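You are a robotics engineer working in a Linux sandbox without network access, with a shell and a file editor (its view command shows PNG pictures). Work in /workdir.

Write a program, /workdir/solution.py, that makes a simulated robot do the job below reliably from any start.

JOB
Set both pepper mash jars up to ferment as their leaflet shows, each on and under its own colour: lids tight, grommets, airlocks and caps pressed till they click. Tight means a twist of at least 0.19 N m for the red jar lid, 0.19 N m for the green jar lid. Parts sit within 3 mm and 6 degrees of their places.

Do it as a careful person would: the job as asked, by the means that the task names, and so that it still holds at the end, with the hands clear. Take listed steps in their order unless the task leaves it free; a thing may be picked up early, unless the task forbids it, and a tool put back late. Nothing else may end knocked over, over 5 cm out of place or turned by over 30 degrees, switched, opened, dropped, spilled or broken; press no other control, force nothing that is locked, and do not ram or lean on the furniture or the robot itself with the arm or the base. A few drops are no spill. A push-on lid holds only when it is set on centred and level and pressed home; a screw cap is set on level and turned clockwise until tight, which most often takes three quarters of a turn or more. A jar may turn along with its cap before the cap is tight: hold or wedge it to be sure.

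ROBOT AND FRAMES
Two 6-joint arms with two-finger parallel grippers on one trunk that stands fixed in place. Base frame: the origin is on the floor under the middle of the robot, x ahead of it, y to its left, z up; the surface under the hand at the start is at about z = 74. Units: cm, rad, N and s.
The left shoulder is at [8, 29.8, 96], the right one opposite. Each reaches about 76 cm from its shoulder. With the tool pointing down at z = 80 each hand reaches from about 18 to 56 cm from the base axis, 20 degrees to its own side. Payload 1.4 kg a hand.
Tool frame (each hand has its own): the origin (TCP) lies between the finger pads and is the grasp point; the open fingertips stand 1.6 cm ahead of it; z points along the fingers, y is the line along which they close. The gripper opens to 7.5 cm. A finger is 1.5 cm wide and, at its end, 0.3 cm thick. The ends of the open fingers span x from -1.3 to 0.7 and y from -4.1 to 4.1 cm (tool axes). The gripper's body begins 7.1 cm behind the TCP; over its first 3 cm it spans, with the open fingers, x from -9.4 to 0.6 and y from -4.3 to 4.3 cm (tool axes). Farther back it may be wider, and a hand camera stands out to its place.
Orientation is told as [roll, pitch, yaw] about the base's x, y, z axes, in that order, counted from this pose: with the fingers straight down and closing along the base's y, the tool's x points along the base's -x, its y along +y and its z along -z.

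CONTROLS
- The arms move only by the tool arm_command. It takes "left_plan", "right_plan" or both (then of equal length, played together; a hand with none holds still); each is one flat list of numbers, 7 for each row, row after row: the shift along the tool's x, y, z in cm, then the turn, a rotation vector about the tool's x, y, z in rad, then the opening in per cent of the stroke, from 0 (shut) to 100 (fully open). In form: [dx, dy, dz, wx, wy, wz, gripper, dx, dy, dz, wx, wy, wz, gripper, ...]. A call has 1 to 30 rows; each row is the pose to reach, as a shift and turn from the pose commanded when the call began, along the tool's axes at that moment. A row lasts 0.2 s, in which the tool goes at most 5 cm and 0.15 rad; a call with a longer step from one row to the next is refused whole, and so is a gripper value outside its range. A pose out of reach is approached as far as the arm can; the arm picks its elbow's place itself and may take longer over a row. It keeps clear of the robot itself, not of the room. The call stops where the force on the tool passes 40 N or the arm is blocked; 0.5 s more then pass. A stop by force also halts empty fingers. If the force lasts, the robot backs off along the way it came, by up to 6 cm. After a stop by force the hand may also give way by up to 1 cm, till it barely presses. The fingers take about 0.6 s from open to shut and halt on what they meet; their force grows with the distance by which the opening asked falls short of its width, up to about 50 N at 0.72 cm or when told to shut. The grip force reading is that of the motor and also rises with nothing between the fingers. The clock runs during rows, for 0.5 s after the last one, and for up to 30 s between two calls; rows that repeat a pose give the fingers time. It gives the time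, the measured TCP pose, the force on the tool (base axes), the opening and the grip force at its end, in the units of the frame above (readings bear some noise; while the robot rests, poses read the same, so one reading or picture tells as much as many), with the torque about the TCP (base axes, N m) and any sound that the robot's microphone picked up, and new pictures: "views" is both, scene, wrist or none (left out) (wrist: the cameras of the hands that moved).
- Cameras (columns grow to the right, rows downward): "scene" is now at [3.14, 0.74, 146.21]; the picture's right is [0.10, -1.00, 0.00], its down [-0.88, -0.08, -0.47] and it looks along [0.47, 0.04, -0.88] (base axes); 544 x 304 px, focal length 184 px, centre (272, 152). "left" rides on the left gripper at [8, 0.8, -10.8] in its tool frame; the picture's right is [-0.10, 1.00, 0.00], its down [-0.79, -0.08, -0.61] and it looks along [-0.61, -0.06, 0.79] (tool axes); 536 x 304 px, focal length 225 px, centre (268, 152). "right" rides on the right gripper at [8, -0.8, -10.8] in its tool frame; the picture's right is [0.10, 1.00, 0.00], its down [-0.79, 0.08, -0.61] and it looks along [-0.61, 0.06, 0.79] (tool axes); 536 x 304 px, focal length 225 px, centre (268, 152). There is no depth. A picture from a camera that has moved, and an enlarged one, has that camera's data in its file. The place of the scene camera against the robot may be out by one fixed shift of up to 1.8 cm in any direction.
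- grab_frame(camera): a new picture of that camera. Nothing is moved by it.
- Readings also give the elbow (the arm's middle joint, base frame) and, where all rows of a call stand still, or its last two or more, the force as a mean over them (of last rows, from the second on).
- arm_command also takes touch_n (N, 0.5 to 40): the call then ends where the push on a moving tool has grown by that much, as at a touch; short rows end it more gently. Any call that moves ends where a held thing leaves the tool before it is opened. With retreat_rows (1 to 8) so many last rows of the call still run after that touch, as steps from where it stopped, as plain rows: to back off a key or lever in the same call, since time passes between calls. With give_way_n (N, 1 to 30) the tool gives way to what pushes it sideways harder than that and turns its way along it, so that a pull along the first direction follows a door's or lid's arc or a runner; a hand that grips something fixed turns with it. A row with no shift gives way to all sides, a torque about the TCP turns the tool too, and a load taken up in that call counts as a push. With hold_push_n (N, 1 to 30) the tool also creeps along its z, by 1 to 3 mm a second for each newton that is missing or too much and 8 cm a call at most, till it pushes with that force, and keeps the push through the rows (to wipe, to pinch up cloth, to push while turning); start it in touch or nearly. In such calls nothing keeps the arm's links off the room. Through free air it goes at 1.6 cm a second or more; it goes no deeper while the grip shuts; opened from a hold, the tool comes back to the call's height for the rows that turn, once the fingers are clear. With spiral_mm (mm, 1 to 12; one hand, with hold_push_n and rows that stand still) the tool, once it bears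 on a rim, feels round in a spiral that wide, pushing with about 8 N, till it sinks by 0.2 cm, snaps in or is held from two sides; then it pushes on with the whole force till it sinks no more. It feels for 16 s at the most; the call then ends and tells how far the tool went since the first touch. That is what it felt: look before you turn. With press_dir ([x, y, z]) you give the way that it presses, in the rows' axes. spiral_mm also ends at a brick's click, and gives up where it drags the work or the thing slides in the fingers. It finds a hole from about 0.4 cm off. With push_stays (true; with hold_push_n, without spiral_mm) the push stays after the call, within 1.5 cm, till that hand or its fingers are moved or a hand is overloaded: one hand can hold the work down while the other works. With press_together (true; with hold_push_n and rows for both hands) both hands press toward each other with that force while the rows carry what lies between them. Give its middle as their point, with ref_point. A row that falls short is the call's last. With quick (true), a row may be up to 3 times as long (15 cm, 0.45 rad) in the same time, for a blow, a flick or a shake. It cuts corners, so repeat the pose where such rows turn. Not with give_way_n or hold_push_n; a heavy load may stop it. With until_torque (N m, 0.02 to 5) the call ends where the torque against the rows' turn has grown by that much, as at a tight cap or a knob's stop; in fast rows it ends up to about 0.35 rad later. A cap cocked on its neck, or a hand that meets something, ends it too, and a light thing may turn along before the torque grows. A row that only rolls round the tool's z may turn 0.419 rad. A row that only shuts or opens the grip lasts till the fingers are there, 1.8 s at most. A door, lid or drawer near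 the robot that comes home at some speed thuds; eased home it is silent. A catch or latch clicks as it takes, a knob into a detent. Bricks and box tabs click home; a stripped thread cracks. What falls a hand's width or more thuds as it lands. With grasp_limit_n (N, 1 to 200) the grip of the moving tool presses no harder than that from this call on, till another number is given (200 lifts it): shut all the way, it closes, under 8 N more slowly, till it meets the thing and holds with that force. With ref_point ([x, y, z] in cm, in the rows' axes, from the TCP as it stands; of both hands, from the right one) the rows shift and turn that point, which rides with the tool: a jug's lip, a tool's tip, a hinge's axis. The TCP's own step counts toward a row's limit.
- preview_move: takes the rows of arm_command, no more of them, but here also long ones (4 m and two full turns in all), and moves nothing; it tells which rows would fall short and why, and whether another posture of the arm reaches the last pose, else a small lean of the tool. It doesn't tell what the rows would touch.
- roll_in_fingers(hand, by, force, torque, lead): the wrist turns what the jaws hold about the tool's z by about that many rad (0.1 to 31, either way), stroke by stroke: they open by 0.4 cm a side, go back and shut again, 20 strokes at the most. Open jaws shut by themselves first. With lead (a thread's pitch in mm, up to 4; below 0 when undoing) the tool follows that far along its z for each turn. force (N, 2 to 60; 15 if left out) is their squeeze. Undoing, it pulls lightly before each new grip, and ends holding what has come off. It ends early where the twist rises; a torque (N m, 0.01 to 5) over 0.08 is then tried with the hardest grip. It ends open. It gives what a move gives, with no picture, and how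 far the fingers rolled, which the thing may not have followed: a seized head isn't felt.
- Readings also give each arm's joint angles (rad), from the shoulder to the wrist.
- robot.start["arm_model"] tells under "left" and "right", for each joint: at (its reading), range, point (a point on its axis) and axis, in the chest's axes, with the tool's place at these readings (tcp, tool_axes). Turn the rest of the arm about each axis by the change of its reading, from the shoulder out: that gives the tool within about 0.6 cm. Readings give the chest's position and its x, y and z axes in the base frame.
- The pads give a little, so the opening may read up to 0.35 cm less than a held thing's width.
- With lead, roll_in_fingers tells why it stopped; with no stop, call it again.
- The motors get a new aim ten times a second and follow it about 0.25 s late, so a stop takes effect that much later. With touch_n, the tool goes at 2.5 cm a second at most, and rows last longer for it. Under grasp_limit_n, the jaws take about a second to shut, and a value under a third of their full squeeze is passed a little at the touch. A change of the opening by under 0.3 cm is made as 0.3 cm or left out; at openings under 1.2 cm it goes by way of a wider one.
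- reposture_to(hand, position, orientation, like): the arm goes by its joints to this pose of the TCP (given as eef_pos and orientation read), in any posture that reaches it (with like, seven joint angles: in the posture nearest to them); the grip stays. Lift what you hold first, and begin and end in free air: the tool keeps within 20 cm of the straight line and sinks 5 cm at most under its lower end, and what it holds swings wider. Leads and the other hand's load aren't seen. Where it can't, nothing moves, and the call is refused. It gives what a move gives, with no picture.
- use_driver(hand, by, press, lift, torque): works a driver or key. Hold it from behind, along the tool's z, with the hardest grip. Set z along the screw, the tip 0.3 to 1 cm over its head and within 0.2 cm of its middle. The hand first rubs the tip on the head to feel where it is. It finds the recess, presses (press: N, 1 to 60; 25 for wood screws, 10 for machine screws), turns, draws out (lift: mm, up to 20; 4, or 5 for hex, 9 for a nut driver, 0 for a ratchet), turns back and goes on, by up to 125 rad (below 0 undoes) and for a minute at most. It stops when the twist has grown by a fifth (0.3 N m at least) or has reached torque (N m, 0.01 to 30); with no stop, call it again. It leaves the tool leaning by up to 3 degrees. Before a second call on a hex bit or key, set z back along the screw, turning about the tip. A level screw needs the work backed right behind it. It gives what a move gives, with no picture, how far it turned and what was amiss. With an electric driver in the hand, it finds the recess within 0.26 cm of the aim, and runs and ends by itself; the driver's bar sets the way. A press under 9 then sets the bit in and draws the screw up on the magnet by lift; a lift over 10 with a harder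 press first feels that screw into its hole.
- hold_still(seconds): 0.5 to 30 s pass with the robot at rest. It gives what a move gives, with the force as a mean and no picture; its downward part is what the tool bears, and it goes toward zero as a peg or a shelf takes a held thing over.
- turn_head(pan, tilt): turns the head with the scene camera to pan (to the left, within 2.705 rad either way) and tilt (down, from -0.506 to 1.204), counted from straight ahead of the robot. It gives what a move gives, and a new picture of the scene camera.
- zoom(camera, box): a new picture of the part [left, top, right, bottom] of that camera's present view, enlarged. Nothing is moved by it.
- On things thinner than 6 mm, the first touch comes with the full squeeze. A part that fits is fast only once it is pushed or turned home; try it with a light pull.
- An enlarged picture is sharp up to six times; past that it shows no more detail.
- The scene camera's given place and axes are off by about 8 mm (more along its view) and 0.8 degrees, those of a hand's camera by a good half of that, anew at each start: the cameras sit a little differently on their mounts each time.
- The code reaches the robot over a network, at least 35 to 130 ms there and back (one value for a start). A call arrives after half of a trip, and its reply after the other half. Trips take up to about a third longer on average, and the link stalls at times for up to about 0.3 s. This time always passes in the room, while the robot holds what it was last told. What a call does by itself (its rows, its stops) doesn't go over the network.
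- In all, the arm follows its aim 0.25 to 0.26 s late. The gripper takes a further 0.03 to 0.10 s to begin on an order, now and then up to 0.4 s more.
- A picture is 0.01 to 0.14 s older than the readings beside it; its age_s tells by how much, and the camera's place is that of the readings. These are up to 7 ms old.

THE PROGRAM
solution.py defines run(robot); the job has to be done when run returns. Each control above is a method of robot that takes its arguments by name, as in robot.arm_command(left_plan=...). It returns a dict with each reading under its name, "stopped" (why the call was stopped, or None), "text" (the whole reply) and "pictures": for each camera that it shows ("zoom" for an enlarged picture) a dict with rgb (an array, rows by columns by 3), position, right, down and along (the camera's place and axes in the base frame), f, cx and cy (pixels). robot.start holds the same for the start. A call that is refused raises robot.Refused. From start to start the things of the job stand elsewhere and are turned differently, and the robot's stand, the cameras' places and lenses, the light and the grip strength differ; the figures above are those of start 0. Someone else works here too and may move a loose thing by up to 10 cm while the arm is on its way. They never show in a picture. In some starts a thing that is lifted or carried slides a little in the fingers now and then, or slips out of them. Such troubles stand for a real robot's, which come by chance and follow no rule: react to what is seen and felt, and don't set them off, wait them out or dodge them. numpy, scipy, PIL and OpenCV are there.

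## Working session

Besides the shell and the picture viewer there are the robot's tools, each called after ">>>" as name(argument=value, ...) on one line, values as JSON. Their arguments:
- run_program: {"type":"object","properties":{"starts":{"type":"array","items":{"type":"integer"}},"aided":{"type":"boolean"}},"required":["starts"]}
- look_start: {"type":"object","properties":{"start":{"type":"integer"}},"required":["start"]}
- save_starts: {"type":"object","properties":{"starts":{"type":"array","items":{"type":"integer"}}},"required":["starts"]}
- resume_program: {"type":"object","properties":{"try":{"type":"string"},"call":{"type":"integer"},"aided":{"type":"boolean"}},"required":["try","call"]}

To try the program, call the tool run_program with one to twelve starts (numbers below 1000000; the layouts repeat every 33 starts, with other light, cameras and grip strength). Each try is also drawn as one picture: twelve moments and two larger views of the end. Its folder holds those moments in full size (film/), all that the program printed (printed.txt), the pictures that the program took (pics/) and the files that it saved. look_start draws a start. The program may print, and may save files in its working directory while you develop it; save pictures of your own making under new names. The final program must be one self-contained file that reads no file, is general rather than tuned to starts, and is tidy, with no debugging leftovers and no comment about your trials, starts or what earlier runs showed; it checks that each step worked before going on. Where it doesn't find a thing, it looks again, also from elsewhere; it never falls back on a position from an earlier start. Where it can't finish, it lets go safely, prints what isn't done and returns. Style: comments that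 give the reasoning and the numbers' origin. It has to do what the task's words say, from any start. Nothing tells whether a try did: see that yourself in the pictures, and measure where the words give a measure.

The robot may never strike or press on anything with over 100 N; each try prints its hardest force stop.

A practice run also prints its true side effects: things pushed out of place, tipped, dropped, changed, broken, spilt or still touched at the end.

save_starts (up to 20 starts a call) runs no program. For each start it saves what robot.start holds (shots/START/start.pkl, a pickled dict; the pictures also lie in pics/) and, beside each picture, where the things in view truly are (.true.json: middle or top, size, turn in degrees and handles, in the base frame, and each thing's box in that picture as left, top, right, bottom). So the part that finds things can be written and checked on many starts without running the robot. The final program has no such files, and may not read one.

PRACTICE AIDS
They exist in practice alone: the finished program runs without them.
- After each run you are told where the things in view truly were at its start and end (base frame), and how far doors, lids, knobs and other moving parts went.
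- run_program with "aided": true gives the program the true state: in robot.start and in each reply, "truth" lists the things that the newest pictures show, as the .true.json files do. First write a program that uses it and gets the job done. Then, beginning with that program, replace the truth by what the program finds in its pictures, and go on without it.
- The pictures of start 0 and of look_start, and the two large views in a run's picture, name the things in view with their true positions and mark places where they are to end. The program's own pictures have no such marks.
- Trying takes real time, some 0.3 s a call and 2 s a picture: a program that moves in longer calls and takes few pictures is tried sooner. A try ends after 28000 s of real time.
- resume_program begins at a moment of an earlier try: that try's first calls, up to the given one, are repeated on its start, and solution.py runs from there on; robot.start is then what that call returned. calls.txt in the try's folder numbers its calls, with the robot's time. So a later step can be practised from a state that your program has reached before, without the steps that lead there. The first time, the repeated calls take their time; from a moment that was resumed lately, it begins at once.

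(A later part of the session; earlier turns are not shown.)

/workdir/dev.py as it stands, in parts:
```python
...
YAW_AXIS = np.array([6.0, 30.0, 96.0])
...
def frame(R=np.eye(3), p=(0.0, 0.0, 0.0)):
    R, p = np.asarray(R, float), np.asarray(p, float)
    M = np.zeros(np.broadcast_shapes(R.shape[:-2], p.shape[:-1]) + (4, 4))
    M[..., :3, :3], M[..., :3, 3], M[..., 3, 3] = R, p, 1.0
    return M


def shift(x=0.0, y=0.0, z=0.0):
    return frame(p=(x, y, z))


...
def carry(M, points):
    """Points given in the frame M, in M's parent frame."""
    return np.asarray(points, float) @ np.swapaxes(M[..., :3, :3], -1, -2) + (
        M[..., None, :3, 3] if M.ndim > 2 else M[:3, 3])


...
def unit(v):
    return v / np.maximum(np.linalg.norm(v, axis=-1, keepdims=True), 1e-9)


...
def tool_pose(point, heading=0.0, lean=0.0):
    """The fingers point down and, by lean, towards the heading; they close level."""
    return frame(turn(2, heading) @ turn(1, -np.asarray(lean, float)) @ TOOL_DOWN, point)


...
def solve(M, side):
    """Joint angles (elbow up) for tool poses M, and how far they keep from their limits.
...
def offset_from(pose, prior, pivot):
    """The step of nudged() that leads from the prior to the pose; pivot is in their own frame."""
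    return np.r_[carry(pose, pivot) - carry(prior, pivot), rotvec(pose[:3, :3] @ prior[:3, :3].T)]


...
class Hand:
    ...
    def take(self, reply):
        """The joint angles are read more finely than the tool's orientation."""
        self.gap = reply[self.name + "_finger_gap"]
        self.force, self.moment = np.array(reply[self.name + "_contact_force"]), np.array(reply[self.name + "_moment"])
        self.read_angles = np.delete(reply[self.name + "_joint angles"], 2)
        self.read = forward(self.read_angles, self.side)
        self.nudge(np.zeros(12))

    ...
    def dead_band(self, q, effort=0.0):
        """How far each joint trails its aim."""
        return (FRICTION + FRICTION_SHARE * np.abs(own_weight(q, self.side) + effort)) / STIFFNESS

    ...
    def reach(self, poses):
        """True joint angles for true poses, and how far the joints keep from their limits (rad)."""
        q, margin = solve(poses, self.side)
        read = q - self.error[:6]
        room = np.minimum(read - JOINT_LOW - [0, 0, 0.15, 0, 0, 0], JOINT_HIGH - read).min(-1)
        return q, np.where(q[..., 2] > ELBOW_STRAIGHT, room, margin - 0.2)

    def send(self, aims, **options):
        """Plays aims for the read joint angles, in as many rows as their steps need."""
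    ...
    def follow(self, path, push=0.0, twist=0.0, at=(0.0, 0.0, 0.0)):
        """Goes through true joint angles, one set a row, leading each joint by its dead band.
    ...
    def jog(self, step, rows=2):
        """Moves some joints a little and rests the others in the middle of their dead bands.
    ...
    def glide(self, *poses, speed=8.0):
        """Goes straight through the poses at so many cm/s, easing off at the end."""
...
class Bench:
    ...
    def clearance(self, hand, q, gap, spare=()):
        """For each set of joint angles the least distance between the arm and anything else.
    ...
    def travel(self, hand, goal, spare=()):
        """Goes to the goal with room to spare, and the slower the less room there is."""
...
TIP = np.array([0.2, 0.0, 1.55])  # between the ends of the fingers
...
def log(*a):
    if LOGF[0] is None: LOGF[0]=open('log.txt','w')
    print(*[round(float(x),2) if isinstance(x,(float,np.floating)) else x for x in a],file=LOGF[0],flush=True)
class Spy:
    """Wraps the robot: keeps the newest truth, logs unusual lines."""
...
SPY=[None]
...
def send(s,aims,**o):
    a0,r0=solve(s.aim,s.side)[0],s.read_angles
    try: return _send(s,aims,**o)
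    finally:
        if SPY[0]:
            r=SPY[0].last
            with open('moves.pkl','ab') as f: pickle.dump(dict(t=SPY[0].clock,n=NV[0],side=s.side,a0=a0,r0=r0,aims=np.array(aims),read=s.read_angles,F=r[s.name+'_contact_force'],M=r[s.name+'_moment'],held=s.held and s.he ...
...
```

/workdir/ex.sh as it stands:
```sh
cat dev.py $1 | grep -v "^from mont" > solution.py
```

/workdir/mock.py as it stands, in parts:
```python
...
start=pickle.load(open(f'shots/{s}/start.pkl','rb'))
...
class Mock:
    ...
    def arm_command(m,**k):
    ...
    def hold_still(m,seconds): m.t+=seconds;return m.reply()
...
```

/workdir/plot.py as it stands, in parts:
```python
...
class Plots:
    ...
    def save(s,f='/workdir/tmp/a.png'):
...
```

```bash
cd /workdir && cat > tmp/e6.py <<'E'
def spot(b,hand,r,lean):
    best=None
    for az in np.arange(-1.0,0.35,0.04)*hand.side:
        p=YAW_AXIS*[1,hand.side,0]+[r*np.cos(az),r*np.sin(az),74]
        T=tool_pose(p,az,np.radians(lean));T=frame(T[:3,:3],p-T[:3,:3]@TIP)
        if not((p[:2]>b.extent[0]+4).all() and (p[:2]<b.extent[1]-4).all()): continue
        q,m=hand.reach(np.array([T,shift(z=2)@T]))
        if m.min()<.05: continue
        room=b.clearance(hand,q,0.5,[b.top]).min()
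        if best is None or room>best[0]: best=(room,T)
    return best
def state(h,tag):
    o=offset_from(h.aim,h.read,np.zeros(3));r=SPY[0].last
    log(tag,'F',h.force.round(),'off %.1f'%np.linalg.norm(o[:3]),'rot %.2f'%np.linalg.norm(o[3:]),'dq',((solve(h.aim,h.side)[0]-h.read_angles)*1e3).round(),'tip',carry(h.pose,TIP),'t%.0f'%SPY[0].clock)
def run(robot):
  try:
    robot=Spy(robot);b=Bench(robot);h=b.hands[int(robot.start['right_eef_pos'][0]*100%2)];rng=np.random.default_rng(1)
    h.opening=0.3
    for r,lean in ((60,40),(52,62),(44,10)):
        s=spot(b,h,r,lean)
        if not s or s[0]<.8: log('no spot',r,lean,s and s[0]);continue
        T=s[1];b.travel(h,shift(z=2)@T,[b.top]);h.glide(shift(z=-.3)@T,speed=2);pose=h.pose;q=h.angles.copy();log('POSTURE',h.name,r,lean,q);f0=0
        def ramp(f0,f1): h.follow(np.tile(q,(3,1)),push=np.linspace(f0,f1,4)[1:],at=TIP)
        try:
            for f in (6,12,15,18,20,22,24,26,28,31): ramp(f0,f);f0=f;state(h,' push %d'%f)
            ramp(f0,0)
        except Overload as e: state(h,' BLOCKED at %d: %s'%(f,e));log(SPY[0].last['text'][:300])
        h.glide(shift(z=2)@pose,speed=3);h.glide(shift(z=-.3)@T,speed=2);q=h.angles.copy()
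        try:
            ramp(0,10);state(h,' own 10')
            for n in (18,26):
                d=h.aim[:3,:3].T@(h.aim[:3,3]-h.read[:3,3]);d=unit(d)
                rp=robot.arm_command(**{h.name+'_plan':[0,0,0,0,0,0,100*h.opening/7.5]*25},hold_push_n=n,press_dir=d.tolist(),push_stays=True);h.take(rp);state(h,' hold %d'%n);log('   ',[l for l in rp['text'].split('\n') if not l.startswith(('left_','right_','chest','head','clock'))][:4])
            h.take(robot.hold_still(seconds=.5));state(h,' still')
            rp=robot.arm_command(**{h.name+'_plan':[0,0,0,0,0,0,100*h.opening/7.5]*2});h.take(rp);state(h,' plain')
        except Overload as e: state(h,' BLOCKED own')
        # re-base by a stop on touch
        rp=robot.arm_command(**{h.name+'_plan':[0,0,1,0,0,0,100*h.opening/7.5]*2},touch_n=.5);h.take(rp);state(h,' touch %s'%rp['stopped'])
        rp=robot.reposture_to(hand=h.name,position=(h.read[:3,3]+[-2,0,12]).tolist(),orientation=rp[h.name+'_orientation']);h.take(rp);h.aim=h.read
    b.travel(h,tool_pose((48,22*h.side,95),0,.5));R=[];L=.0085
    for k in range(96):
        pat=k%8;r=h.read_angles[3];g=r+rng.choice([-1,1])*rng.uniform(.003,.012);s=np.sign(g-r)
        seq=[[g+s*L],[(r+g)/2+s*L,g+s*L],np.linspace(r,g,6)+s*L,g+np.array([-38,-38,-11,-1,8.5])*1e-3,g+s*np.array([28,-23,19,-15,12,-9,6,0])*1e-3,g+s*np.repeat([20,-16,13,-10,7,0],2)*1e-3,[g+s*(L+.008),g],g+np.array([-38,-38,8.5])*1e-3][pat]
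        A=np.tile(solve(h.aim,h.side)[0],(len(seq),1));A[:,3]=seq;r0=h.read_angles;h.send(A);R.append((pat,r,g,h.read_angles[3],*(h.read_angles-r0)))
    np.save('jog.npy',R)
  except Exception: log(__import__('traceback').format_exc())
E
sh ex.sh tmp/e6.py && ./py mock.py 4 2>&1 | tail -3; tail -12 /tmp/mock/log.txt
```

```text
sim 44 s, 10 pictures, real 10 s
   [43] heard click
 plain F [0 0 0] off 0.0 rot 0.00 dq [-0. -0.  0.  0.  0. -0.] tip [ 65.56 -22.82  73.68] t43
   [44] heard click
 touch None F [0 0 0] off 0.9 rot 0.02 dq [ -0. -24.  42.   0.   0.  -0.] tip [ 66.47 -22.71  73.75] t44
Traceback (most recent call last):
  File "solution.py", line 1750, in run
    rp=robot.reposture_to(hand=h.name,position=(h.read[:3,3]+[-2,0,12]).tolist(),orientation=rp[h.name+'_orientation']);h.take(rp);h.aim=h.read
       ^^^^^^^^^^^^^^^^^^
  File "solution.py", line 1666, in __getattr__
    f=getattr(s.r,n)
AttributeError: 'Mock' object has no attribute 'reposture_to'
```

>>> run_program(starts=[4,5,8,13], aided=true)

```text
start 4: the program ran to its end; ended at 239 s after 144 calls; force stops 1, the hardest at 47 N; side effects: none; picture: runs/018_start4/film.png
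truly, at the start (base frame, cm): jar stand middle [53.9, 3.6, 75.6], turned -91.0 degrees; red mash jar middle [58.1, 24.0, 78.6], turned -89.0 degrees; glass weight middle [32.5, 24.5, 75.1], turned -92.0 degrees; white airlock bell middle [40.3, 8.4, 75.5], turned -103.0 degrees; green mash jar middle [46.6, -14.6, 78.6], turned -70.0 degrees; glass weight middle [30.2, -12.6, 75.1], turned -148.0 degrees; white airlock bell middle [37.1, -11.7, 75.5], turned 173.0 degrees; red jar lid middle [46.3, 23.6, 74.9], turned -33.0 degrees; red grommet middle [44.1, 2.6, 74.8], turned 3.0 degrees; red airlock middle [45.8, 34.7, 75.7], turned 129.0 degrees; red airlock cap middle [28.4, 38.1, 74.8], turned -49.0 degrees; green jar lid middle [39.9, -5.0, 74.9], turned 89.0 degrees; green grommet middle [35.3, 1.8, 74.8], turned -1.0 degrees; green airlock middle [28.8, -20.3, 75.7], turned 127.0 degrees; green airlock cap middle [28.9, 5.7, 74.8], turned 93.0 degrees; airlock rack middle [54.0, 33.5, 75.2], turned -90.0 degrees
truly, at the end (base frame, cm): jar stand middle [53.9, 3.6, 75.6], turned -91.0 degrees; red mash jar middle [58.1, 24.0, 78.6], turned -89.0 degrees; glass weight middle [32.5, 24.5, 75.1], turned -92.0 degrees; white airlock bell middle [40.3, 8.4, 75.5], turned -103.0 degrees; green mash jar middle [46.6, -14.6, 78.6], turned -70.0 degrees; glass weight middle [30.2, -12.6, 75.1], turned -148.0 degrees; white airlock bell middle [37.1, -11.7, 75.5], turned 173.0 degrees; red jar lid middle [46.3, 23.6, 74.9], turned -33.0 degrees; red grommet middle [44.1, 2.6, 74.8], turned 3.0 degrees; red airlock middle [45.8, 34.7, 75.7], turned 129.0 degrees; red airlock cap middle [28.4, 38.1, 74.8], turned -49.0 degrees; green jar lid middle [39.9,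 -5.0, 74.9], turned 89.0 degrees; green grommet middle [35.3, 1.8, 74.8], turned -1.0 degrees; green airlock middle [28.8, -20.3, 75.7], turned 127.0 degrees; green airlock cap middle [28.9, 5.7, 74.8], turned 93.0 degrees; airlock rack middle [54.0, -23.5, 75.2], turned -90.0 degrees

start 5: the program ran to its end; ended at 238 s after 140 calls; force stops 1, the hardest at 40 N; side effects: none; picture: runs/018_start5/film.png
truly, at the start (base frame, cm): jar stand middle [49.4, 4.4, 75.6], turned -93.0 degrees; red mash jar middle [38.7, 36.0, 78.6], turned -115.0 degrees; glass weight middle [46.9, 25.9, 75.1], turned -129.0 degrees; white airlock bell middle [67.8, 27.1, 75.5], turned 179.0 degrees; green mash jar middle [49.8, -12.9, 78.6], turned -93.0 degrees; glass weight middle [42.0, -21.9, 75.1], turned 88.0 degrees; white airlock bell middle [31.3, -10.8, 75.5], turned 45.0 degrees; red jar lid middle [33.5, 24.7, 74.9], turned 87.0 degrees; red grommet middle [38.4, 17.7, 74.8], turned -166.0 degrees; red airlock middle [59.3, 13.5, 75.7], turned 121.0 degrees; red airlock cap middle [36.1, 9.7, 74.8], turned 129.0 degrees; green jar lid middle [41.0, -13.3, 74.9], turned 115.0 degrees; green grommet middle [36.7, -5.6, 74.8], turned -80.0 degrees; green airlock middle [48.9, -19.4, 75.7], turned 159.0 degrees; green airlock cap middle [32.0, -19.9, 74.8], turned -68.0 degrees; airlock rack middle [54.0, 33.5, 75.2], turned -90.0 degrees
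truly, at the end (base frame, cm): jar stand middle [49.4, 4.4, 75.6], turned -93.0 degrees; red mash jar middle [38.7, 36.0, 78.6], turned -115.0 degrees; glass weight middle [46.9, 25.9, 75.1], turned -129.0 degrees; white airlock bell middle [67.8, 27.1, 75.5], turned 179.0 degrees; green mash jar middle [49.8, -12.9, 78.6], turned -93.0 degrees; glass weight middle [42.0, -21.9, 75.1], turned 88.0 degrees; white airlock bell middle [31.3, -10.8, 75.5], turned 45.0 degrees; red jar lid middle [33.5, 24.7, 74.9], turned 87.0 degrees; red grommet middle [38.4, 17.7, 74.8], turned -166.0 degrees; red airlock middle [59.3, 13.5, 75.7], turned 121.0 degrees; red airlock cap middle [36.1, 9.7, 74.8], turned 129.0 degrees; green jar lid middle [41.0, -13.3, 74.9], turned 115.0 degrees; green grommet middle [36.7, -5.6, 74.8], turned -80.0 degrees; green airlock middle [48.9, -19.4, 75.7], turned 159.0 degrees; green airlock cap middle [32.0, -19.9, 74.8], turned -68.0 degrees; airlock rack middle [54.0, 33.5, 75.2], turned -90.0 degrees

start 8: the program ran to its end; ended at 239 s after 143 calls; force stops 0; side effects: none; picture: runs/018_start8/film.png
truly, at the start (base frame, cm): jar stand middle [50.1, 7.0, 75.6], turned -49.0 degrees; red mash jar middle [49.9, 25.0, 78.6], turned 153.0 degrees; glass weight middle [31.8, 20.1, 75.1], turned -95.0 degrees; white airlock bell middle [40.7, 38.7, 75.5], turned 18.0 degrees; green mash jar middle [53.4, -14.9, 78.6], turned 34.0 degrees; glass weight middle [31.3, 3.0, 75.1], turned -101.0 degrees; white airlock bell middle [44.6, -19.2, 75.5], turned 152.0 degrees; red jar lid middle [39.4, 26.5, 74.9], turned 23.0 degrees; red grommet middle [69.9, 31.0, 74.8], turned 67.0 degrees; red airlock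 middle [58.6, 29.7, 75.7], turned -97.0 degrees; red airlock cap middle [35.1, 35.2, 74.8], turned -92.0 degrees; green jar lid middle [38.7, -10.9, 74.9], turned 79.0 degrees; green grommet middle [28.7, -5.0, 74.8], turned 117.0 degrees; green airlock middle [62.9, -28.4, 75.7], turned 109.0 degrees; green airlock cap middle [38.8, -22.1, 74.8], turned -178.0 degrees; airlock rack middle [53.9, 33.5, 75.2], turned -91.0 degrees
truly, at the end (base frame, cm): jar stand middle [50.1, 7.0, 75.6], turned -49.0 degrees; red mash jar middle [49.9, 25.0, 78.6], turned 153.0 degrees; glass weight middle [31.8, 20.1, 75.1], turned -95.0 degrees; white airlock bell middle [40.7, 38.7, 75.5], turned 18.0 degrees; green mash jar middle [53.4, -14.9, 78.6], turned 34.0 degrees; glass weight middle [31.3, 3.0, 75.1], turned -101.0 degrees; white airlock bell middle [44.6, -19.2, 75.5], turned 152.0 degrees; red jar lid middle [39.4, 26.5, 74.9], turned 23.0 degrees; red grommet middle [69.9, 31.0, 74.8], turned 67.0 degrees; red airlock middle [58.6, 29.7, 75.7], turned -97.0 degrees; red airlock cap middle [35.1, 35.2, 74.8], turned -92.0 degrees; green jar lid middle [38.7, -10.9, 74.9], turned 79.0 degrees; green grommet middle [28.7, -5.0, 74.8], turned 117.0 degrees; green airlock middle [62.9, -28.4, 75.7], turned 109.0 degrees; green airlock cap middle [38.8, -22.1, 74.8], turned -178.0 degrees; airlock rack middle [54.0, -23.5, 75.2], turned -90.0 degrees

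start 13: the program ran to its end; ended at 235 s after 140 calls; force stops 1, the hardest at 40 N; side effects: none; picture: runs/018_start13/film.png
truly, at the start (base frame, cm): jar stand middle [57.9, 4.7, 75.6], turned -97.0 degrees; red mash jar middle [52.8, 22.0, 78.6], turned -11.0 degrees; glass weight middle [50.6, 36.7, 75.1], turned 22.0 degrees; white airlock bell middle [48.1, 4.6, 75.5], turned 7.0 degrees; green mash jar middle [67.7, -21.9, 78.6], turned -137.0 degrees; glass weight middle [51.4, -21.8, 75.1], turned -122.0 degrees; white airlock bell middle [60.7, -10.7, 75.5], turned 1.0 degrees; red jar lid middle [61.9, 25.5, 74.9], turned 72.0 degrees; red grommet middle [45.1, 33.0, 74.8], turned 172.0 degrees; red airlock middle [38.2, 40.6, 75.7], turned 123.0 degrees; red airlock cap middle [37.6, 28.6, 74.8], turned 135.0 degrees; green jar lid middle [43.4, 14.3, 74.9], turned 53.0 degrees; green grommet middle [38.6, -3.9, 74.8], turned 94.0 degrees; green airlock middle [41.7, -23.5, 75.7], turned 90.0 degrees; green airlock cap middle [51.9, -11.8, 74.8], turned -127.0 degrees; airlock rack middle [59.0, 33.5, 75.2], turned -90.0 degrees
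truly, at the end (base frame, cm): jar stand middle [57.9, 4.7, 75.6], turned -97.0 degrees; red mash jar middle [52.8, 22.0, 78.6], turned -11.0 degrees; glass weight middle [50.6, 36.7, 75.1], turned 22.0 degrees; white airlock bell middle [48.1, 4.6, 75.5], turned 7.0 degrees; green mash jar middle [67.7, -21.9, 78.6], turned -137.0 degrees; glass weight middle [51.4, -21.8, 75.1], turned -122.0 degrees; white airlock bell middle [60.7, -10.7, 75.5], turned 1.0 degrees; red jar lid middle [61.9, 25.5, 74.9], turned 72.0 degrees; red grommet middle [45.1, 33.0, 74.8], turned 172.0 degrees; red airlock middle [38.2, 40.6, 75.7], turned 123.0 degrees; red airlock cap middle [37.6, 28.6, 74.8], turned 135.0 degrees; green jar lid middle [43.4, 14.3, 74.9], turned 53.0 degrees; green grommet middle [38.6, -3.9, 74.8], turned 94.0 degrees; green airlock middle [41.7, -23.5, 75.7], turned 90.0 degrees; green airlock cap middle [51.9, -11.8, 74.8], turned -127.0 degrees; airlock rack middle [59.0, 33.5, 75.2], turned -90.0 degrees
```

```bash
cd /workdir && cut -c1-230 runs/018_start4/log.txt | head -75; cat > tmp/jp.py <<'E'
import numpy as np,glob
for f in sorted(glob.glob('runs/018_*/jog.npy')):
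    R=np.load(f);print(f)
    for p in range(8):
        e=R[R[:,0]==p];s=np.sign(e[:,2]-e[:,1]);d=(e[:,3]-e[:,2])*1e3
        if p in(3,7): s=1
        print('  P%d bias %.1f sd %.1f'%(p,(d*s).mean(),(d*s).std()),'others',(np.sqrt((e[:,4:]**2).mean(0))*1e3).round(1))
E
./py tmp/jp.py
```

```text
POSTURE right 60 40 [0.12 1.05 1.26 0.13 1.57 0.  ]
 push 6 F [4. 0. 6.] off 5.4 rot 0.14 dq [-2. 43. 26. 75. -1.  0.] tip [ 65.42 -22.83  74.37] t26
   [27] STOP stopped in row 3 (right hand): the arm was blocked (hand on something outside); the commanded pose is now the measured one
 BLOCKED at 12: stopped in row 3 (right hand): the arm was blocked (hand on something outside); the commanded pose is now the measured one F [ 0. -1.  3.] off 0.0 rot 0.00 dq [ 0. -0.  0.  0.  0.  0.] tip [ 65.51 -22.8   74.51] t2
clock: 27.2
left_eef_pos: [24.0, 31.06, 113.21]
left_orientation: [0.003, -0.661, 0.002]
left_contact_force: [-0.3, -0.5, -0.8]
left_moment: [-0.01, -0.03, 0.0]
left_finger_gap: 7.5
left_grasp_force: 0.2
left_joint angles: [-0.089, -0.569, 0.0, 1.662, 1.389, 1.52, -0.07]
left_elbow: [-6.2, 28.91, 11
 own 10 F [-5.  0. 10.] off 8.3 rot 0.23 dq [  0.  68.  43. 114.   0.   2.] tip [ 64.81 -22.89  74.16] t32
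   [38] STOP stopped in row 25 (right hand): the arm was blocked (hand on something outside); the commanded pose is now the measured one
 hold 18 F [-4. -0.  6.] off 8.4 rot 0.41 dq [  -2.  148. -236.  502.    0.   -2.] tip [ 64.92 -22.73  74.48] t38
    ["right joints allow a turn about the tool's z of: [2.094, -2.094]", 'stops so far: 2', 'stopped in row 25 (right hand): the arm was blocked (hand on something outside); the commanded pose is now the measured one']
   [42] STOP stopped in row 17 (right hand): the force on the tool passed its limit at 47 N (the readings are from after the stop); the commanded pose is now the measured one
 hold 26 F [-0.  1.  1.] off 8.4 rot 0.49 dq [   0.  159. -322.  652.    2.   -2.] tip [ 64.96 -22.81  74.59] t42
    ["right joints allow a turn about the tool's z of: [2.094, -2.094]", 'stops so far: 3, the hardest at 47 N', 'stopped in row 17 (right hand): the force on the tool passed its limit at 47 N (the readings are from after the stop
 still F [-1.  0.  3.] off 8.4 rot 0.49 dq [   0.  159. -322.  654.    2.   -2.] tip [ 65.   -22.81  74.62] t43
 plain F [-2. -0.  2.] off 8.4 rot 0.49 dq [   0.  159. -322.  654.    2.   -2.] tip [ 65.   -22.81  74.62] t44
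   [45] STOP stopped in row 1 (right hand): the force on the tool changed by as much as was asked; the commanded pose now lies on the row's line, as far along as the tool got
 touch stopped in row 1 (right hand): the force on the tool changed by as much as was asked; the commanded pose now lies on the row's line, as far along as the tool got F [ 1.  0. -1.] off 8.6 rot 0.49 dq [  -2.  159. -318.  652. 
no spot 52 62 -0.77
POSTURE right 44 10 [0.12 0.87 1.48 0.66 1.57 0.  ]
 push 6 F [ 6. -0.  7.] off 1.7 rot 0.04 dq [-3. 35.  3.  0. -2. -0.] tip [ 48.09 -24.89  74.03] t53
 push 12 F [ 5. -1. 14.] off 3.8 rot 0.09 dq [-0. 76. 10.  3. -5. -0.] tip [ 48.03 -24.86  73.95] t54
 push 15 F [ 6.  0. 15.] off 4.7 rot 0.11 dq [-0. 90. 16.  1. -2. -0.] tip [ 48.01 -24.9   73.9 ] t55
 push 18 F [-1. -1. 18.] off 5.5 rot 0.13 dq [ -0. 104.  22.   1.  -7.  -1.] tip [ 47.97 -24.9   73.84] t56
 push 20 F [ 3. -0. 21.] off 6.1 rot 0.14 dq [  0. 113.  27.   0.  -7.  -3.] tip [ 48.02 -24.9   73.84] t58
 push 22 F [ 3. -0. 22.] off 6.5 rot 0.15 dq [  0. 122.  29.  -2.  -7.  -0.] tip [ 47.87 -24.92  73.75] t59
 push 24 F [ 2. -1. 23.] off 6.9 rot 0.16 dq [ -2. 133.  27.   1.  -7.  -1.] tip [ 47.75 -24.93  73.65] t60
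 push 26 F [ 0. -2. 25.] off 7.5 rot 0.17 dq [  0. 141.  34.  -4.  -7.  -4.] tip [ 47.75 -24.93  73.65] t61
 push 28 F [ 3. -1. 27.] off 8.0 rot 0.18 dq [ -0. 150.  37.  -6.  -8.  -4.] tip [ 47.67 -24.95  73.61] t62
 push 31 F [ 3.  0. 28.] off 8.6 rot 0.19 dq [ -0. 159.  43.  -8.  -8.  -4.] tip [ 47.55 -24.97  73.35] t64
 own 10 F [ 5.  0. 10.] off 3.0 rot 0.07 dq [-4. 61.  4.  8. -2. -0.] tip [ 48.06 -24.79  74.  ] t70
 hold 18 F [ 3.  0. 24.] off 2.6 rot 0.13 dq [ -2. 108. -99. 118.  -2.  -0.] tip [ 47.85 -24.9   73.73] t76
    ["right joints allow a turn about the tool's z of: [2.094, -2.094]", 'stops so far: 3, the hardest at 47 N']
 hold 26 F [-0. -0. 32.] off 2.0 rot 0.15 dq [  -2.  124. -156.  181.   -2.   -0.] tip [ 47.51 -24.94  73.21] t81
    ["right joints allow a turn about the tool's z of: [2.094, -2.094]", 'stops so far: 3, the hardest at 47 N']
 still F [-0.  1. 32.] off 2.0 rot 0.15 dq [  -2.  124. -156.  181.   -2.   -0.] tip [ 47.51 -24.94  73.21] t82
 plain F [-1.  0. 32.] off 2.0 rot 0.15 dq [  -2.  124. -156.  181.   -2.   -0.] tip [ 47.51 -24.94  73.21] t83
   [84] STOP stopped in row 1 (right hand): the force on the tool changed by as much as was asked; the commanded pose now lies on the row's line, as far along as the tool got
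 touch stopped in row 1 (right hand): the force on the tool changed by as much as was asked; the commanded pose now lies on the row's line, as far along as the tool got F [ 0. -0.  5.] off 3.0 rot 0.17 dq [  -2.  143. -148.  174. 
runs/018_start13/jog.npy
  P0 bias 2.7 sd 11.0 others [ 1.2  1.2  1.2 14.5  1.4  0.6]
  P1 bias 0.2 sd 8.8 others [ 2.   0.6  0.6 11.7  1.   0.8]
  P2 bias -1.8 sd 8.2 others [1.6 0.  0.3 9.1 0.6 0.6]
  P3 bias 10.3 sd 6.9 others [ 0.9  0.8  1.2 12.1  0.6  1. ]
  P4 bias -5.2 sd 9.7 others [ 1.4  0.9  1.2 11.3  0.6  0.9]
  P5 bias 2.6 sd 10.8 others [ 1.4  0.8  1.2 15.6  0.8  0.9]
  P6 bias 0.1 sd 10.4 others [ 1.   0.   0.3 12.5  0.6  0.6]
  P7 bias 11.6 sd 6.5 others [ 1.5  0.9  0.  14.9  1.1  0. ]
runs/018_start4/jog.npy
  P0 bias 0.2 sd 9.2 others [ 1.   1.4  0.  11.6  1.3  1. ]
  P1 bias 3.2 sd 8.1 others [ 2.   1.1  0.6 13.8  1.7  1.9]
  P2 bias 1.0 sd 8.7 others [ 1.   0.8  1.2 11.6  0.8  0.6]
  P3 bias 9.4 sd 6.7 others [ 1.3  0.   1.6 11.4  1.5  1. ]
  P4 bias -6.0 sd 10.4 others [ 1.4  0.6  0.6 11.7  0.8  1.6]
  P5 bias 3.9 sd 9.6 others [ 1.4  0.6  1.7 15.6  0.6  1. ]
  P6 bias -1.2 sd 8.1 others [ 1.3  1.2  0.6 10.   1.2  0.6]
  P7 bias 10.0 sd 4.7 others [ 1.6  0.9  0.  13.5  0.8  1. ]
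runs/018_start5/jog.npy
  P0 bias 0.2 sd 8.4 others [ 1.   0.4  1.5 10.9  0.4  0.7]
  P1 bias 3.5 sd 8.5 others [ 1.7  0.3  0.  14.3  0.6  0.8]
  P2 bias 1.8 sd 7.7 others [ 1.5  0.6  1.2 11.6  0.6  0. ]
  P3 bias 8.8 sd 3.1 others [ 1.6  0.6  1.2 12.3  0.   1. ]
  P4 bias -4.0 sd 9.1 others [ 1.6  0.   1.7 10.8  0.3  0.6]
  P5 bias 3.2 sd 10.2 others [ 1.   0.3  1.8 15.2  0.3  0. ]
  P6 bias -0.3 sd 8.4 others [ 1.6  0.   0.6 10.9  0.3  0. ]
  P7 bias 8.6 sd 3.2 others [ 2.1  0.8  0.8 11.4  0.9  0.3]
runs/018_start8/jog.npy
  P0 bias 1.0 sd 10.8 others [ 2.1  1.7  4.1 13.6  1.   1.2]
  P1 bias -1.0 sd 8.7 others [ 1.5  0.6  0.6 11.1  1.3  0.9]
  P2 bias -0.7 sd 9.9 others [ 1.2  0.7  1.6 11.1  0.   0.9]
  P3 bias 9.7 sd 7.8 others [ 2.1  0.6  0.9 13.6  1.1  1.2]
  P4 bias -4.8 sd 10.6 others [ 1.   0.6  1.9 12.1  1.   0.9]
  P5 bias 1.3 sd 12.5 others [ 1.7  0.7  1.2 15.8  0.6  1.3]
  P6 bias 0.1 sd 9.5 others [ 1.5  0.   0.6 12.2  0.   0.9]
  P7 bias 11.3 sd 7.1 others [ 2.3  0.9  0.6 15.3  1.1  1.8]
```

```bash
cd /workdir && for s in 5 8 13; do grep -E "^POST|push|BLOCKED|own|hold|no spot" runs/018_start$s/log.txt | sed 's/the commanded pose is now the measured one//; s/stopped in row//; s/(hand on something outside)/OUT/' | cut -c1-125 | awk '/POSTURE.* 44 /{skip=1} /POSTURE.* (60|52) /{skip=0} !skip'; done; cat > tmp/jp.py <<'E'
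import numpy as np,glob
for f in sorted(glob.glob('runs/018_*/jog.npy')):
    R=np.load(f);print(f)
    for p in range(8):
        e=R[R[:,0]==p];s=np.sign(e[:,2]-e[:,1]);d=(e[:,3]-e[:,2])*1e3
        A=np.c_[s,np.ones(len(s))];c=np.linalg.lstsq(A,d,rcond=None)[0]
        print('  P%d dirbias %.1f const %.1f sd %.1f'%(p,*c,(d-A@c).std()),end=';')
    print()
E
./py tmp/jp.py; cat > tmp/bl.py <<'E'
from dev import *
import glob
for run in sorted(glob.glob('runs/017_*')):
    print(run);os.system(f"grep -B3 STOP {run}/log.txt | cut -c1-130")
E
./py tmp/bl.py
```

```text
POSTURE left 60 40 [1.   1.04 1.26 0.14 1.57 0.  ]
 push 6 F [ 3. -4.  6.] off 5.2 rot 0.14 dq [ 0. 43. 22. 75.  2. -0.] tip [ 38.21 -20.36  74.6 ] t24
 push 12 F [ 0. -1. 11.] off 9.8 rot 0.27 dq [ -2.  85.  43. 139.   8.  -0.] tip [ 38.13 -20.22  74.43] t26
 BLOCKED at 15:  3 (left hand): the arm was blocked OUT;  F [ 0. -0.  2.] off 0.0 rot 0.00 dq [ 0.  0.  0. -0.  0.  0.] tip [
 own 10 F [-0. -0. 10.] off 8.4 rot 0.23 dq [ -4.  70.  41. 116.   2.  -0.] tip [ 37.94 -19.94  74.41] t32
 hold 18 F [-1.  2.  4.] off 8.4 rot 0.41 dq [  -2.  149. -235.  498.   -2.   -0.] tip [ 38.16 -19.92  74.67] t38
 hold 26 F [ 0. -1.  1.] off 8.4 rot 0.48 dq [  -2.  159. -313.  636.   -3.   -0.] tip [ 38.22 -19.98  74.78] t42
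no spot 52 62 -1.77
POSTURE right 60 40 [0.96 1.04 1.25 0.16 1.57 0.  ]
 push 6 F [2. 2. 6.] off 5.2 rot 0.14 dq [ 0. 43. 26. 69.  2. -2.] tip [40.15 18.85 74.97] t26
 push 12 F [-3. -3. 11.] off 9.8 rot 0.26 dq [  0.  83.  53. 129.   7.  -7.] tip [40.01 18.65 74.65] t27
 push 15 F [ 2.  4. 14.] off 11.8 rot 0.33 dq [  0.  95.  64. 166.   7.  -7.] tip [40.   18.63 74.61] t28
 BLOCKED at 18:  3 (right hand): the arm was blocked OUT;  F [1. 1. 2.] off 0.0 rot 0.00 dq [ 0.  0. -0. -0.  0. -0.] tip [40
 own 10 F [1. 1. 9.] off 8.4 rot 0.22 dq [ -0.  71.  47. 107.   4.   0.] tip [39.81 18.41 74.79] t35
 hold 18 F [-2. -3. 23.] off 7.6 rot 0.36 dq [  -0.  142. -208.  430.    4.   -2.] tip [39.56 18.07 74.31] t40
 hold 26 F [-2. -2.  6.] off 8.5 rot 0.45 dq [  -1.  175. -300.  580.   -3.    0.] tip [39.86 18.36 75.3 ] t44
no spot 52 62 -3.27
POSTURE left 60 40 [-0.04  1.06  1.25  0.13  1.57  0.  ]
 push 6 F [-5. -1.  7.] off 5.2 rot 0.14 dq [-0. 42. 24. 76.  0.  2.] tip [65.89 32.52 73.99] t23
 push 12 F [6. 1. 9.] off 9.4 rot 0.26 dq [  4.  76.  40. 147.   0.   5.] tip [65.81 32.51 73.95] t24
 BLOCKED at 15:  3 (left hand): the arm was blocked OUT;  F [-1. -0.  1.] off 0.0 rot 0.00 dq [-0.  0. -0.  0.  0. -0.] tip [
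 own 10 F [ 5. -0. 11.] off 8.4 rot 0.23 dq [  1.  72.  36. 122.  -1.  -1.] tip [65.08 32.47 73.89] t31
 hold 18 F [-4. -0.  4.] off 8.3 rot 0.45 dq [   1.  152. -275.  570.   -1.    0.] tip [65.21 32.48 74.08] t37
 hold 26 F [0. 0. 1.] off 8.7 rot 0.51 dq [   1.  147. -317.  684.   -3.    0.] tip [65.75 32.54 74.28] t39
no spot 52 62 0.73
runs/018_start13/jog.npy
  P0 dirbias 2.7 const 10.7 sd 2.7;  P1 dirbias -0.8 const 6.2 sd 6.3;  P2 dirbias -1.8 const 5.4 sd 6.2;  P3 dirbias -1.9 const 10.0 sd 6.6;  P4 dirbias -2.3 const 8.7 sd 5.3;  P5 dirbias -0.4 const 8.9 sd 6.7;  P6 dirbias 3.7 const 10.7 sd 2.4;  P7 dirbias 1.3 const 12.0 sd 6.4;
runs/018_start4/jog.npy
  P0 dirbias 0.2 const 8.9 sd 2.2;  P1 dirbias 1.8 const 7.9 sd 2.4;  P2 dirbias 1.0 const 6.6 sd 5.7;  P3 dirbias -2.2 const 9.0 sd 6.4;  P4 dirbias -2.7 const 9.8 sd 4.7;  P5 dirbias 0.9 const 9.0 sd 4.5;  P6 dirbias 1.5 const 8.2 sd 2.4;  P7 dirbias 1.9 const 10.6 sd 4.3;
runs/018_start5/jog.npy
  P0 dirbias 0.2 const 7.6 sd 3.7;  P1 dirbias 2.1 const 8.3 sd 2.0;  P2 dirbias 1.8 const 7.3 sd 2.4;  P3 dirbias 1.2 const 9.0 sd 2.9;  P4 dirbias -0.8 const 9.6 sd 1.1;  P5 dirbias -0.2 const 10.3 sd 3.0;  P6 dirbias 2.6 const 8.8 sd 1.5;  P7 dirbias 0.6 const 8.8 sd 3.2;
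runs/018_start8/jog.npy
  P0 dirbias 1.0 const 9.3 sd 5.4;  P1 dirbias -1.9 const 5.5 sd 6.8;  P2 dirbias -0.7 const 6.6 sd 7.4;  P3 dirbias -0.1 const 9.7 sd 7.8;  P4 dirbias -1.4 const 10.3 sd 4.4;  P5 dirbias -2.0 const 9.8 sd 8.4;  P6 dirbias 3.5 const 10.0 sd 1.6;  P7 dirbias 2.8 const 12.3 sd 6.6;
    push 16.0 F [-0.5  0.1 17.9] z 2.89 [-0. -4.  4. 10. -2. -1.] off 10.8
    push 20.0 F [-3.1  0.7 20.6] z 2.55 [-0. -3.  6. 14. -0.  0.] off 12.9
   [283] heard snap
   [283] STOP stopped in row 3 (left hand): the arm was blocked (hand on something outside); the commanded pose is now the measure
  look t277 est [-0.09  0.03] z 1.29 tilt 0.2 | true [-0.1  0. ] z 1.40 tilt 0/0 #47 met 0.84 0.57
    push 4.0 F [2.4 1.4 4.2] z 0.16 [-0. 12.  6.  5. -1.  0.] off 4.0
    push 8.0 F [ 0.2 -0.6  7.8] z -0.47 [-0.  5.  7. -3. -2.  1.] off 9.0
   [282] STOP stopped in row 3 (right hand): the arm was blocked; the commanded pose is now the measured one
    push 8.0 F [0.1 0.1 5.6] z -0.13 [ 0. 20.  2. 17.  3. -3.] off 7.0
   [336] heard snap
    push 12.0 F [-4.4  0.7 16.2] z -0.64 [ 0. -6. 12.  9.  3.  5.] off 11.7
   [338] STOP stopped in row 3 (left hand): the arm was blocked; the commanded pose is now the measured one
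    push 8.0 F [4.5 3.  9.8] z 3.04 [-0.  1. -4.  8. -0.  0.] off 6.8
    push 12.0 F [-1.2 -0.5 11.4] z 2.90 [-0. -9. 14. -3. -2.  0.] off 9.5
    push 16.0 F [-4.  -3.  15.6] z 2.65 [-0.  2. -7. 23. -2.  2.] off 12.2
   [222] STOP stopped in row 3 (right hand): the arm was blocked (hand on something outside); the commanded pose is now the measur
runs/017_start13
runs/017_start4
runs/017_start5
runs/017_start8
```

```bash
cd /workdir && python3 - <<'E'
s=open('tmp/e6.py').read()
i=s.index('def run(')
open('tmp/e7.py','w').write(s[:i]+'''def run(robot):
  try:
    robot=Spy(robot);b=Bench(robot);h=b.hands[int(robot.start['right_eef_pos'][0]*100%2)];rng=np.random.default_rng(int(robot.start['left_eef_pos'][0]*100))
    h.opening=0.3
    for r,lean in ((60,40),(66,52)):
        s=spot(b,h,r,lean)
        if not s or s[0]<.5: log('no spot',r,lean,s and s[0]);continue
        T=s[1];b.travel(h,shift(z=2)@T,[b.top]);log('POSTURE',h.name,r,lean)
        for f,n,hold in ((15,4,3),(22,5,3),(28,6,5),(34,8,3)):
            h.glide(shift(z=-.3)@T,speed=2);q=h.angles.copy();F=np.r_[np.linspace(0,f,n+1)[1:],[f]*hold,np.linspace(f,0,n+1)[1:]];c=robot.calls;t=robot.clock
            state(h,'  before')
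            try: h.follow(np.tile(q,(len(F),1)),push=F,at=TIP);state(h,' pulse %d calls %d %.1fs'%(f,robot.calls-c,robot.clock-t))
            except Overload as e: state(h,' BLOCKED at %d of %d rows: %s'%(f,len(F),str(e)[:70]))
            h.glide(shift(z=1)@T,speed=3)
    b.travel(h,tool_pose((rng.uniform(45,58),22*h.side,95),0,.6));R=[];home=h.read_angles
    for k in range(130):
        j=[0,1,2,3,4,3,2,1,4,5][k%10];r=h.read_angles;d=np.zeros(6);d[j]=rng.choice([-1,1])*rng.uniform(.001,.014)
        if abs(r[j]+d[j]-home[j])>.04: d=-d
        c=rng.choice([-.002,.002,.005,.008]);band=h.dead_band(r)
        h.send(np.array([r+d+np.sign(d)*(band+c),r+d]));R.append((j,d[j],c,band[j],*(h.read_angles-r)))
    np.save('jog.npy',R)
  except Exception: log(__import__('traceback').format_exc())
''')
E
sh ex.sh tmp/e7.py && ./py mock.py 4 2>&1 | tail -3; grep -v heard /tmp/mock/log.txt | tail -4
```

```text
sim 170 s, 10 pictures, real 11 s
 pulse 28 calls 1 4.0s F [0 0 0] off 0.0 rot 0.00 dq [ 0.  0. -0.  0.  0.  0.] tip [ 65.59 -22.81  73.71] t29
  before F [0 0 0] off 1.0 rot 0.01 dq [ -0.  18.   3. -14.  -1.  -4.] tip [ 65.59 -22.81  73.71] t32
 pulse 34 calls 1 4.4s F [0 0 0] off 0.0 rot 0.00 dq [ 0.  0. -0.  0.  0.  0.] tip [ 65.59 -22.81  73.71] t36
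no spot 66 52 -0.94
```

>>> run_program(starts=[4,5,13], aided=true)

```text
start 4: the program ran to its end; ended at 178 s after 156 calls; force stops 0; side effects: none; picture: runs/019_start4/film.png
truly, at the start (base frame, cm): jar stand middle [53.9, 3.6, 75.6], turned -91.0 degrees; red mash jar middle [58.1, 24.0, 78.6], turned -89.0 degrees; glass weight middle [32.5, 24.5, 75.1], turned -92.0 degrees; white airlock bell middle [40.3, 8.4, 75.5], turned -103.0 degrees; green mash jar middle [46.6, -14.6, 78.6], turned -70.0 degrees; glass weight middle [30.2, -12.6, 75.1], turned -148.0 degrees; white airlock bell middle [37.1, -11.7, 75.5], turned 173.0 degrees; red jar lid middle [46.3, 23.6, 74.9], turned -33.0 degrees; red grommet middle [44.1, 2.6, 74.8], turned 3.0 degrees; red airlock middle [45.8, 34.7, 75.7], turned 129.0 degrees; red airlock cap middle [28.4, 38.1, 74.8], turned -49.0 degrees; green jar lid middle [39.9, -5.0, 74.9], turned 89.0 degrees; green grommet middle [35.3, 1.8, 74.8], turned -1.0 degrees; green airlock middle [28.8, -20.3, 75.7], turned 127.0 degrees; green airlock cap middle [28.9, 5.7, 74.8], turned 93.0 degrees; airlock rack middle [54.0, 33.5, 75.2], turned -90.0 degrees
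truly, at the end (base frame, cm): jar stand middle [53.9, 3.6, 75.6], turned -91.0 degrees; red mash jar middle [58.1, 24.0, 78.6], turned -89.0 degrees; glass weight middle [32.5, 24.5, 75.1], turned -92.0 degrees; white airlock bell middle [40.3, 8.4, 75.5], turned -103.0 degrees; green mash jar middle [46.6, -14.6, 78.6], turned -70.0 degrees; glass weight middle [30.2, -12.6, 75.1], turned -148.0 degrees; white airlock bell middle [37.1, -11.7, 75.5], turned 173.0 degrees; red jar lid middle [46.3, 23.6, 74.9], turned -33.0 degrees; red grommet middle [44.1, 2.6, 74.8], turned 3.0 degrees; red airlock middle [45.8, 34.7, 75.7], turned 129.0 degrees; red airlock cap middle [28.4, 38.1, 74.8], turned -49.0 degrees; green jar lid middle [39.9, -5.0, 74.9], turned 89.0 degrees; green grommet middle [35.3, 1.8, 74.8], turned -1.0 degrees; green airlock middle [28.8, -20.3, 75.7], turned 127.0 degrees; green airlock cap middle [28.9, 5.7, 74.8], turned 93.0 degrees; airlock rack middle [54.0, -23.5, 75.2], turned -90.0 degrees

start 5: the program ran to its end; ended at 178 s after 151 calls; force stops 0; side effects: mash lid red is still touched; picture: runs/019_start5/film.png
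truly, at the start (base frame, cm): jar stand middle [49.4, 4.4, 75.6], turned -93.0 degrees; red mash jar middle [38.7, 36.0, 78.6], turned -115.0 degrees; glass weight middle [46.9, 25.9, 75.1], turned -129.0 degrees; white airlock bell middle [67.8, 27.1, 75.5], turned 179.0 degrees; green mash jar middle [49.8, -12.9, 78.6], turned -93.0 degrees; glass weight middle [42.0, -21.9, 75.1], turned 88.0 degrees; white airlock bell middle [31.3, -10.8, 75.5], turned 45.0 degrees; red jar lid middle [33.5, 24.7, 74.9], turned 87.0 degrees; red grommet middle [38.4, 17.7, 74.8], turned -166.0 degrees; red airlock middle [59.3, 13.5, 75.7], turned 121.0 degrees; red airlock cap middle [36.1, 9.7, 74.8], turned 129.0 degrees; green jar lid middle [41.0, -13.3, 74.9], turned 115.0 degrees; green grommet middle [36.7, -5.6, 74.8], turned -80.0 degrees; green airlock middle [48.9, -19.4, 75.7], turned 159.0 degrees; green airlock cap middle [32.0, -19.9, 74.8], turned -68.0 degrees; airlock rack middle [54.0, 33.5, 75.2], turned -90.0 degrees
truly, at the end (base frame, cm): jar stand middle [49.4, 4.4, 75.6], turned -93.0 degrees; red mash jar middle [38.7, 36.0, 78.6], turned -115.0 degrees; glass weight middle [46.9, 25.9, 75.1], turned -129.0 degrees; white airlock bell middle [67.8, 27.1, 75.5], turned 179.0 degrees; green mash jar middle [49.8, -12.9, 78.6], turned -93.0 degrees; glass weight middle [42.0, -21.9, 75.1], turned 88.0 degrees; white airlock bell middle [31.3, -10.8, 75.5], turned 45.0 degrees; red jar lid middle [28.0, 28.6, 74.9], turned 77.0 degrees; red grommet middle [37.3, 17.1, 74.8], turned -160.0 degrees; red airlock middle [59.3, 13.5, 75.7], turned 121.0 degrees; red airlock cap middle [36.1, 9.7, 74.8], turned 129.0 degrees; green jar lid middle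 [41.0, -13.3, 74.9], turned 115.0 degrees; green grommet middle [36.7, -5.6, 74.8], turned -80.0 degrees; green airlock middle [48.9, -19.4, 75.7], turned 159.0 degrees; green airlock cap middle [32.0, -19.9, 74.8], turned -68.0 degrees; airlock rack middle [54.0, 33.5, 75.2], turned -90.0 degrees

start 13: the program ran to its end; ended at 172 s after 151 calls; force stops 0; side effects: mash jar red is still touched; picture: runs/019_start13/film.png
truly, at the start (base frame, cm): jar stand middle [57.9, 4.7, 75.6], turned -97.0 degrees; red mash jar middle [52.8, 22.0, 78.6], turned -11.0 degrees; glass weight middle [50.6, 36.7, 75.1], turned 22.0 degrees; white airlock bell middle [48.1, 4.6, 75.5], turned 7.0 degrees; green mash jar middle [67.7, -21.9, 78.6], turned -137.0 degrees; glass weight middle [51.4, -21.8, 75.1], turned -122.0 degrees; white airlock bell middle [60.7, -10.7, 75.5], turned 1.0 degrees; red jar lid middle [61.9, 25.5, 74.9], turned 72.0 degrees; red grommet middle [45.1, 33.0, 74.8], turned 172.0 degrees; red airlock middle [38.2, 40.6, 75.7], turned 123.0 degrees; red airlock cap middle [37.6, 28.6, 74.8], turned 135.0 degrees; green jar lid middle [43.4, 14.3, 74.9], turned 53.0 degrees; green grommet middle [38.6, -3.9, 74.8], turned 94.0 degrees; green airlock middle [41.7, -23.5, 75.7], turned 90.0 degrees; green airlock cap middle [51.9, -11.8, 74.8], turned -127.0 degrees; airlock rack middle [59.0, 33.5, 75.2], turned -90.0 degrees
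truly, at the end (base frame, cm): jar stand middle [57.9, 4.7, 75.6], turned -97.0 degrees; red mash jar middle [52.2, 22.0, 78.6], turned -10.0 degrees; glass weight middle [50.6, 36.7, 75.1], turned 22.0 degrees; white airlock bell middle [48.1, 4.6, 75.5], turned 7.0 degrees; green mash jar middle [67.7, -21.9, 78.6], turned -137.0 degrees; glass weight middle [51.4, -21.8, 75.1], turned -122.0 degrees; white airlock bell middle [60.7, -10.7, 75.5], turned 1.0 degrees; red jar lid middle [61.9, 25.5, 74.9], turned 72.0 degrees; red grommet middle [45.1, 33.0, 74.8], turned 172.0 degrees; red airlock middle [38.2, 40.6, 75.7], turned 123.0 degrees; red airlock cap middle [37.6, 28.6, 74.8], turned 135.0 degrees; green jar lid middle [43.4, 14.3, 74.9], turned 53.0 degrees; green grommet middle [38.6, -3.9, 74.8], turned 94.0 degrees; green airlock middle [41.7, -23.5, 75.7], turned 90.0 degrees; green airlock cap middle [51.9, -11.8, 74.8], turned -127.0 degrees; airlock rack middle [59.0, 33.5, 75.2], turned -90.0 degrees
```

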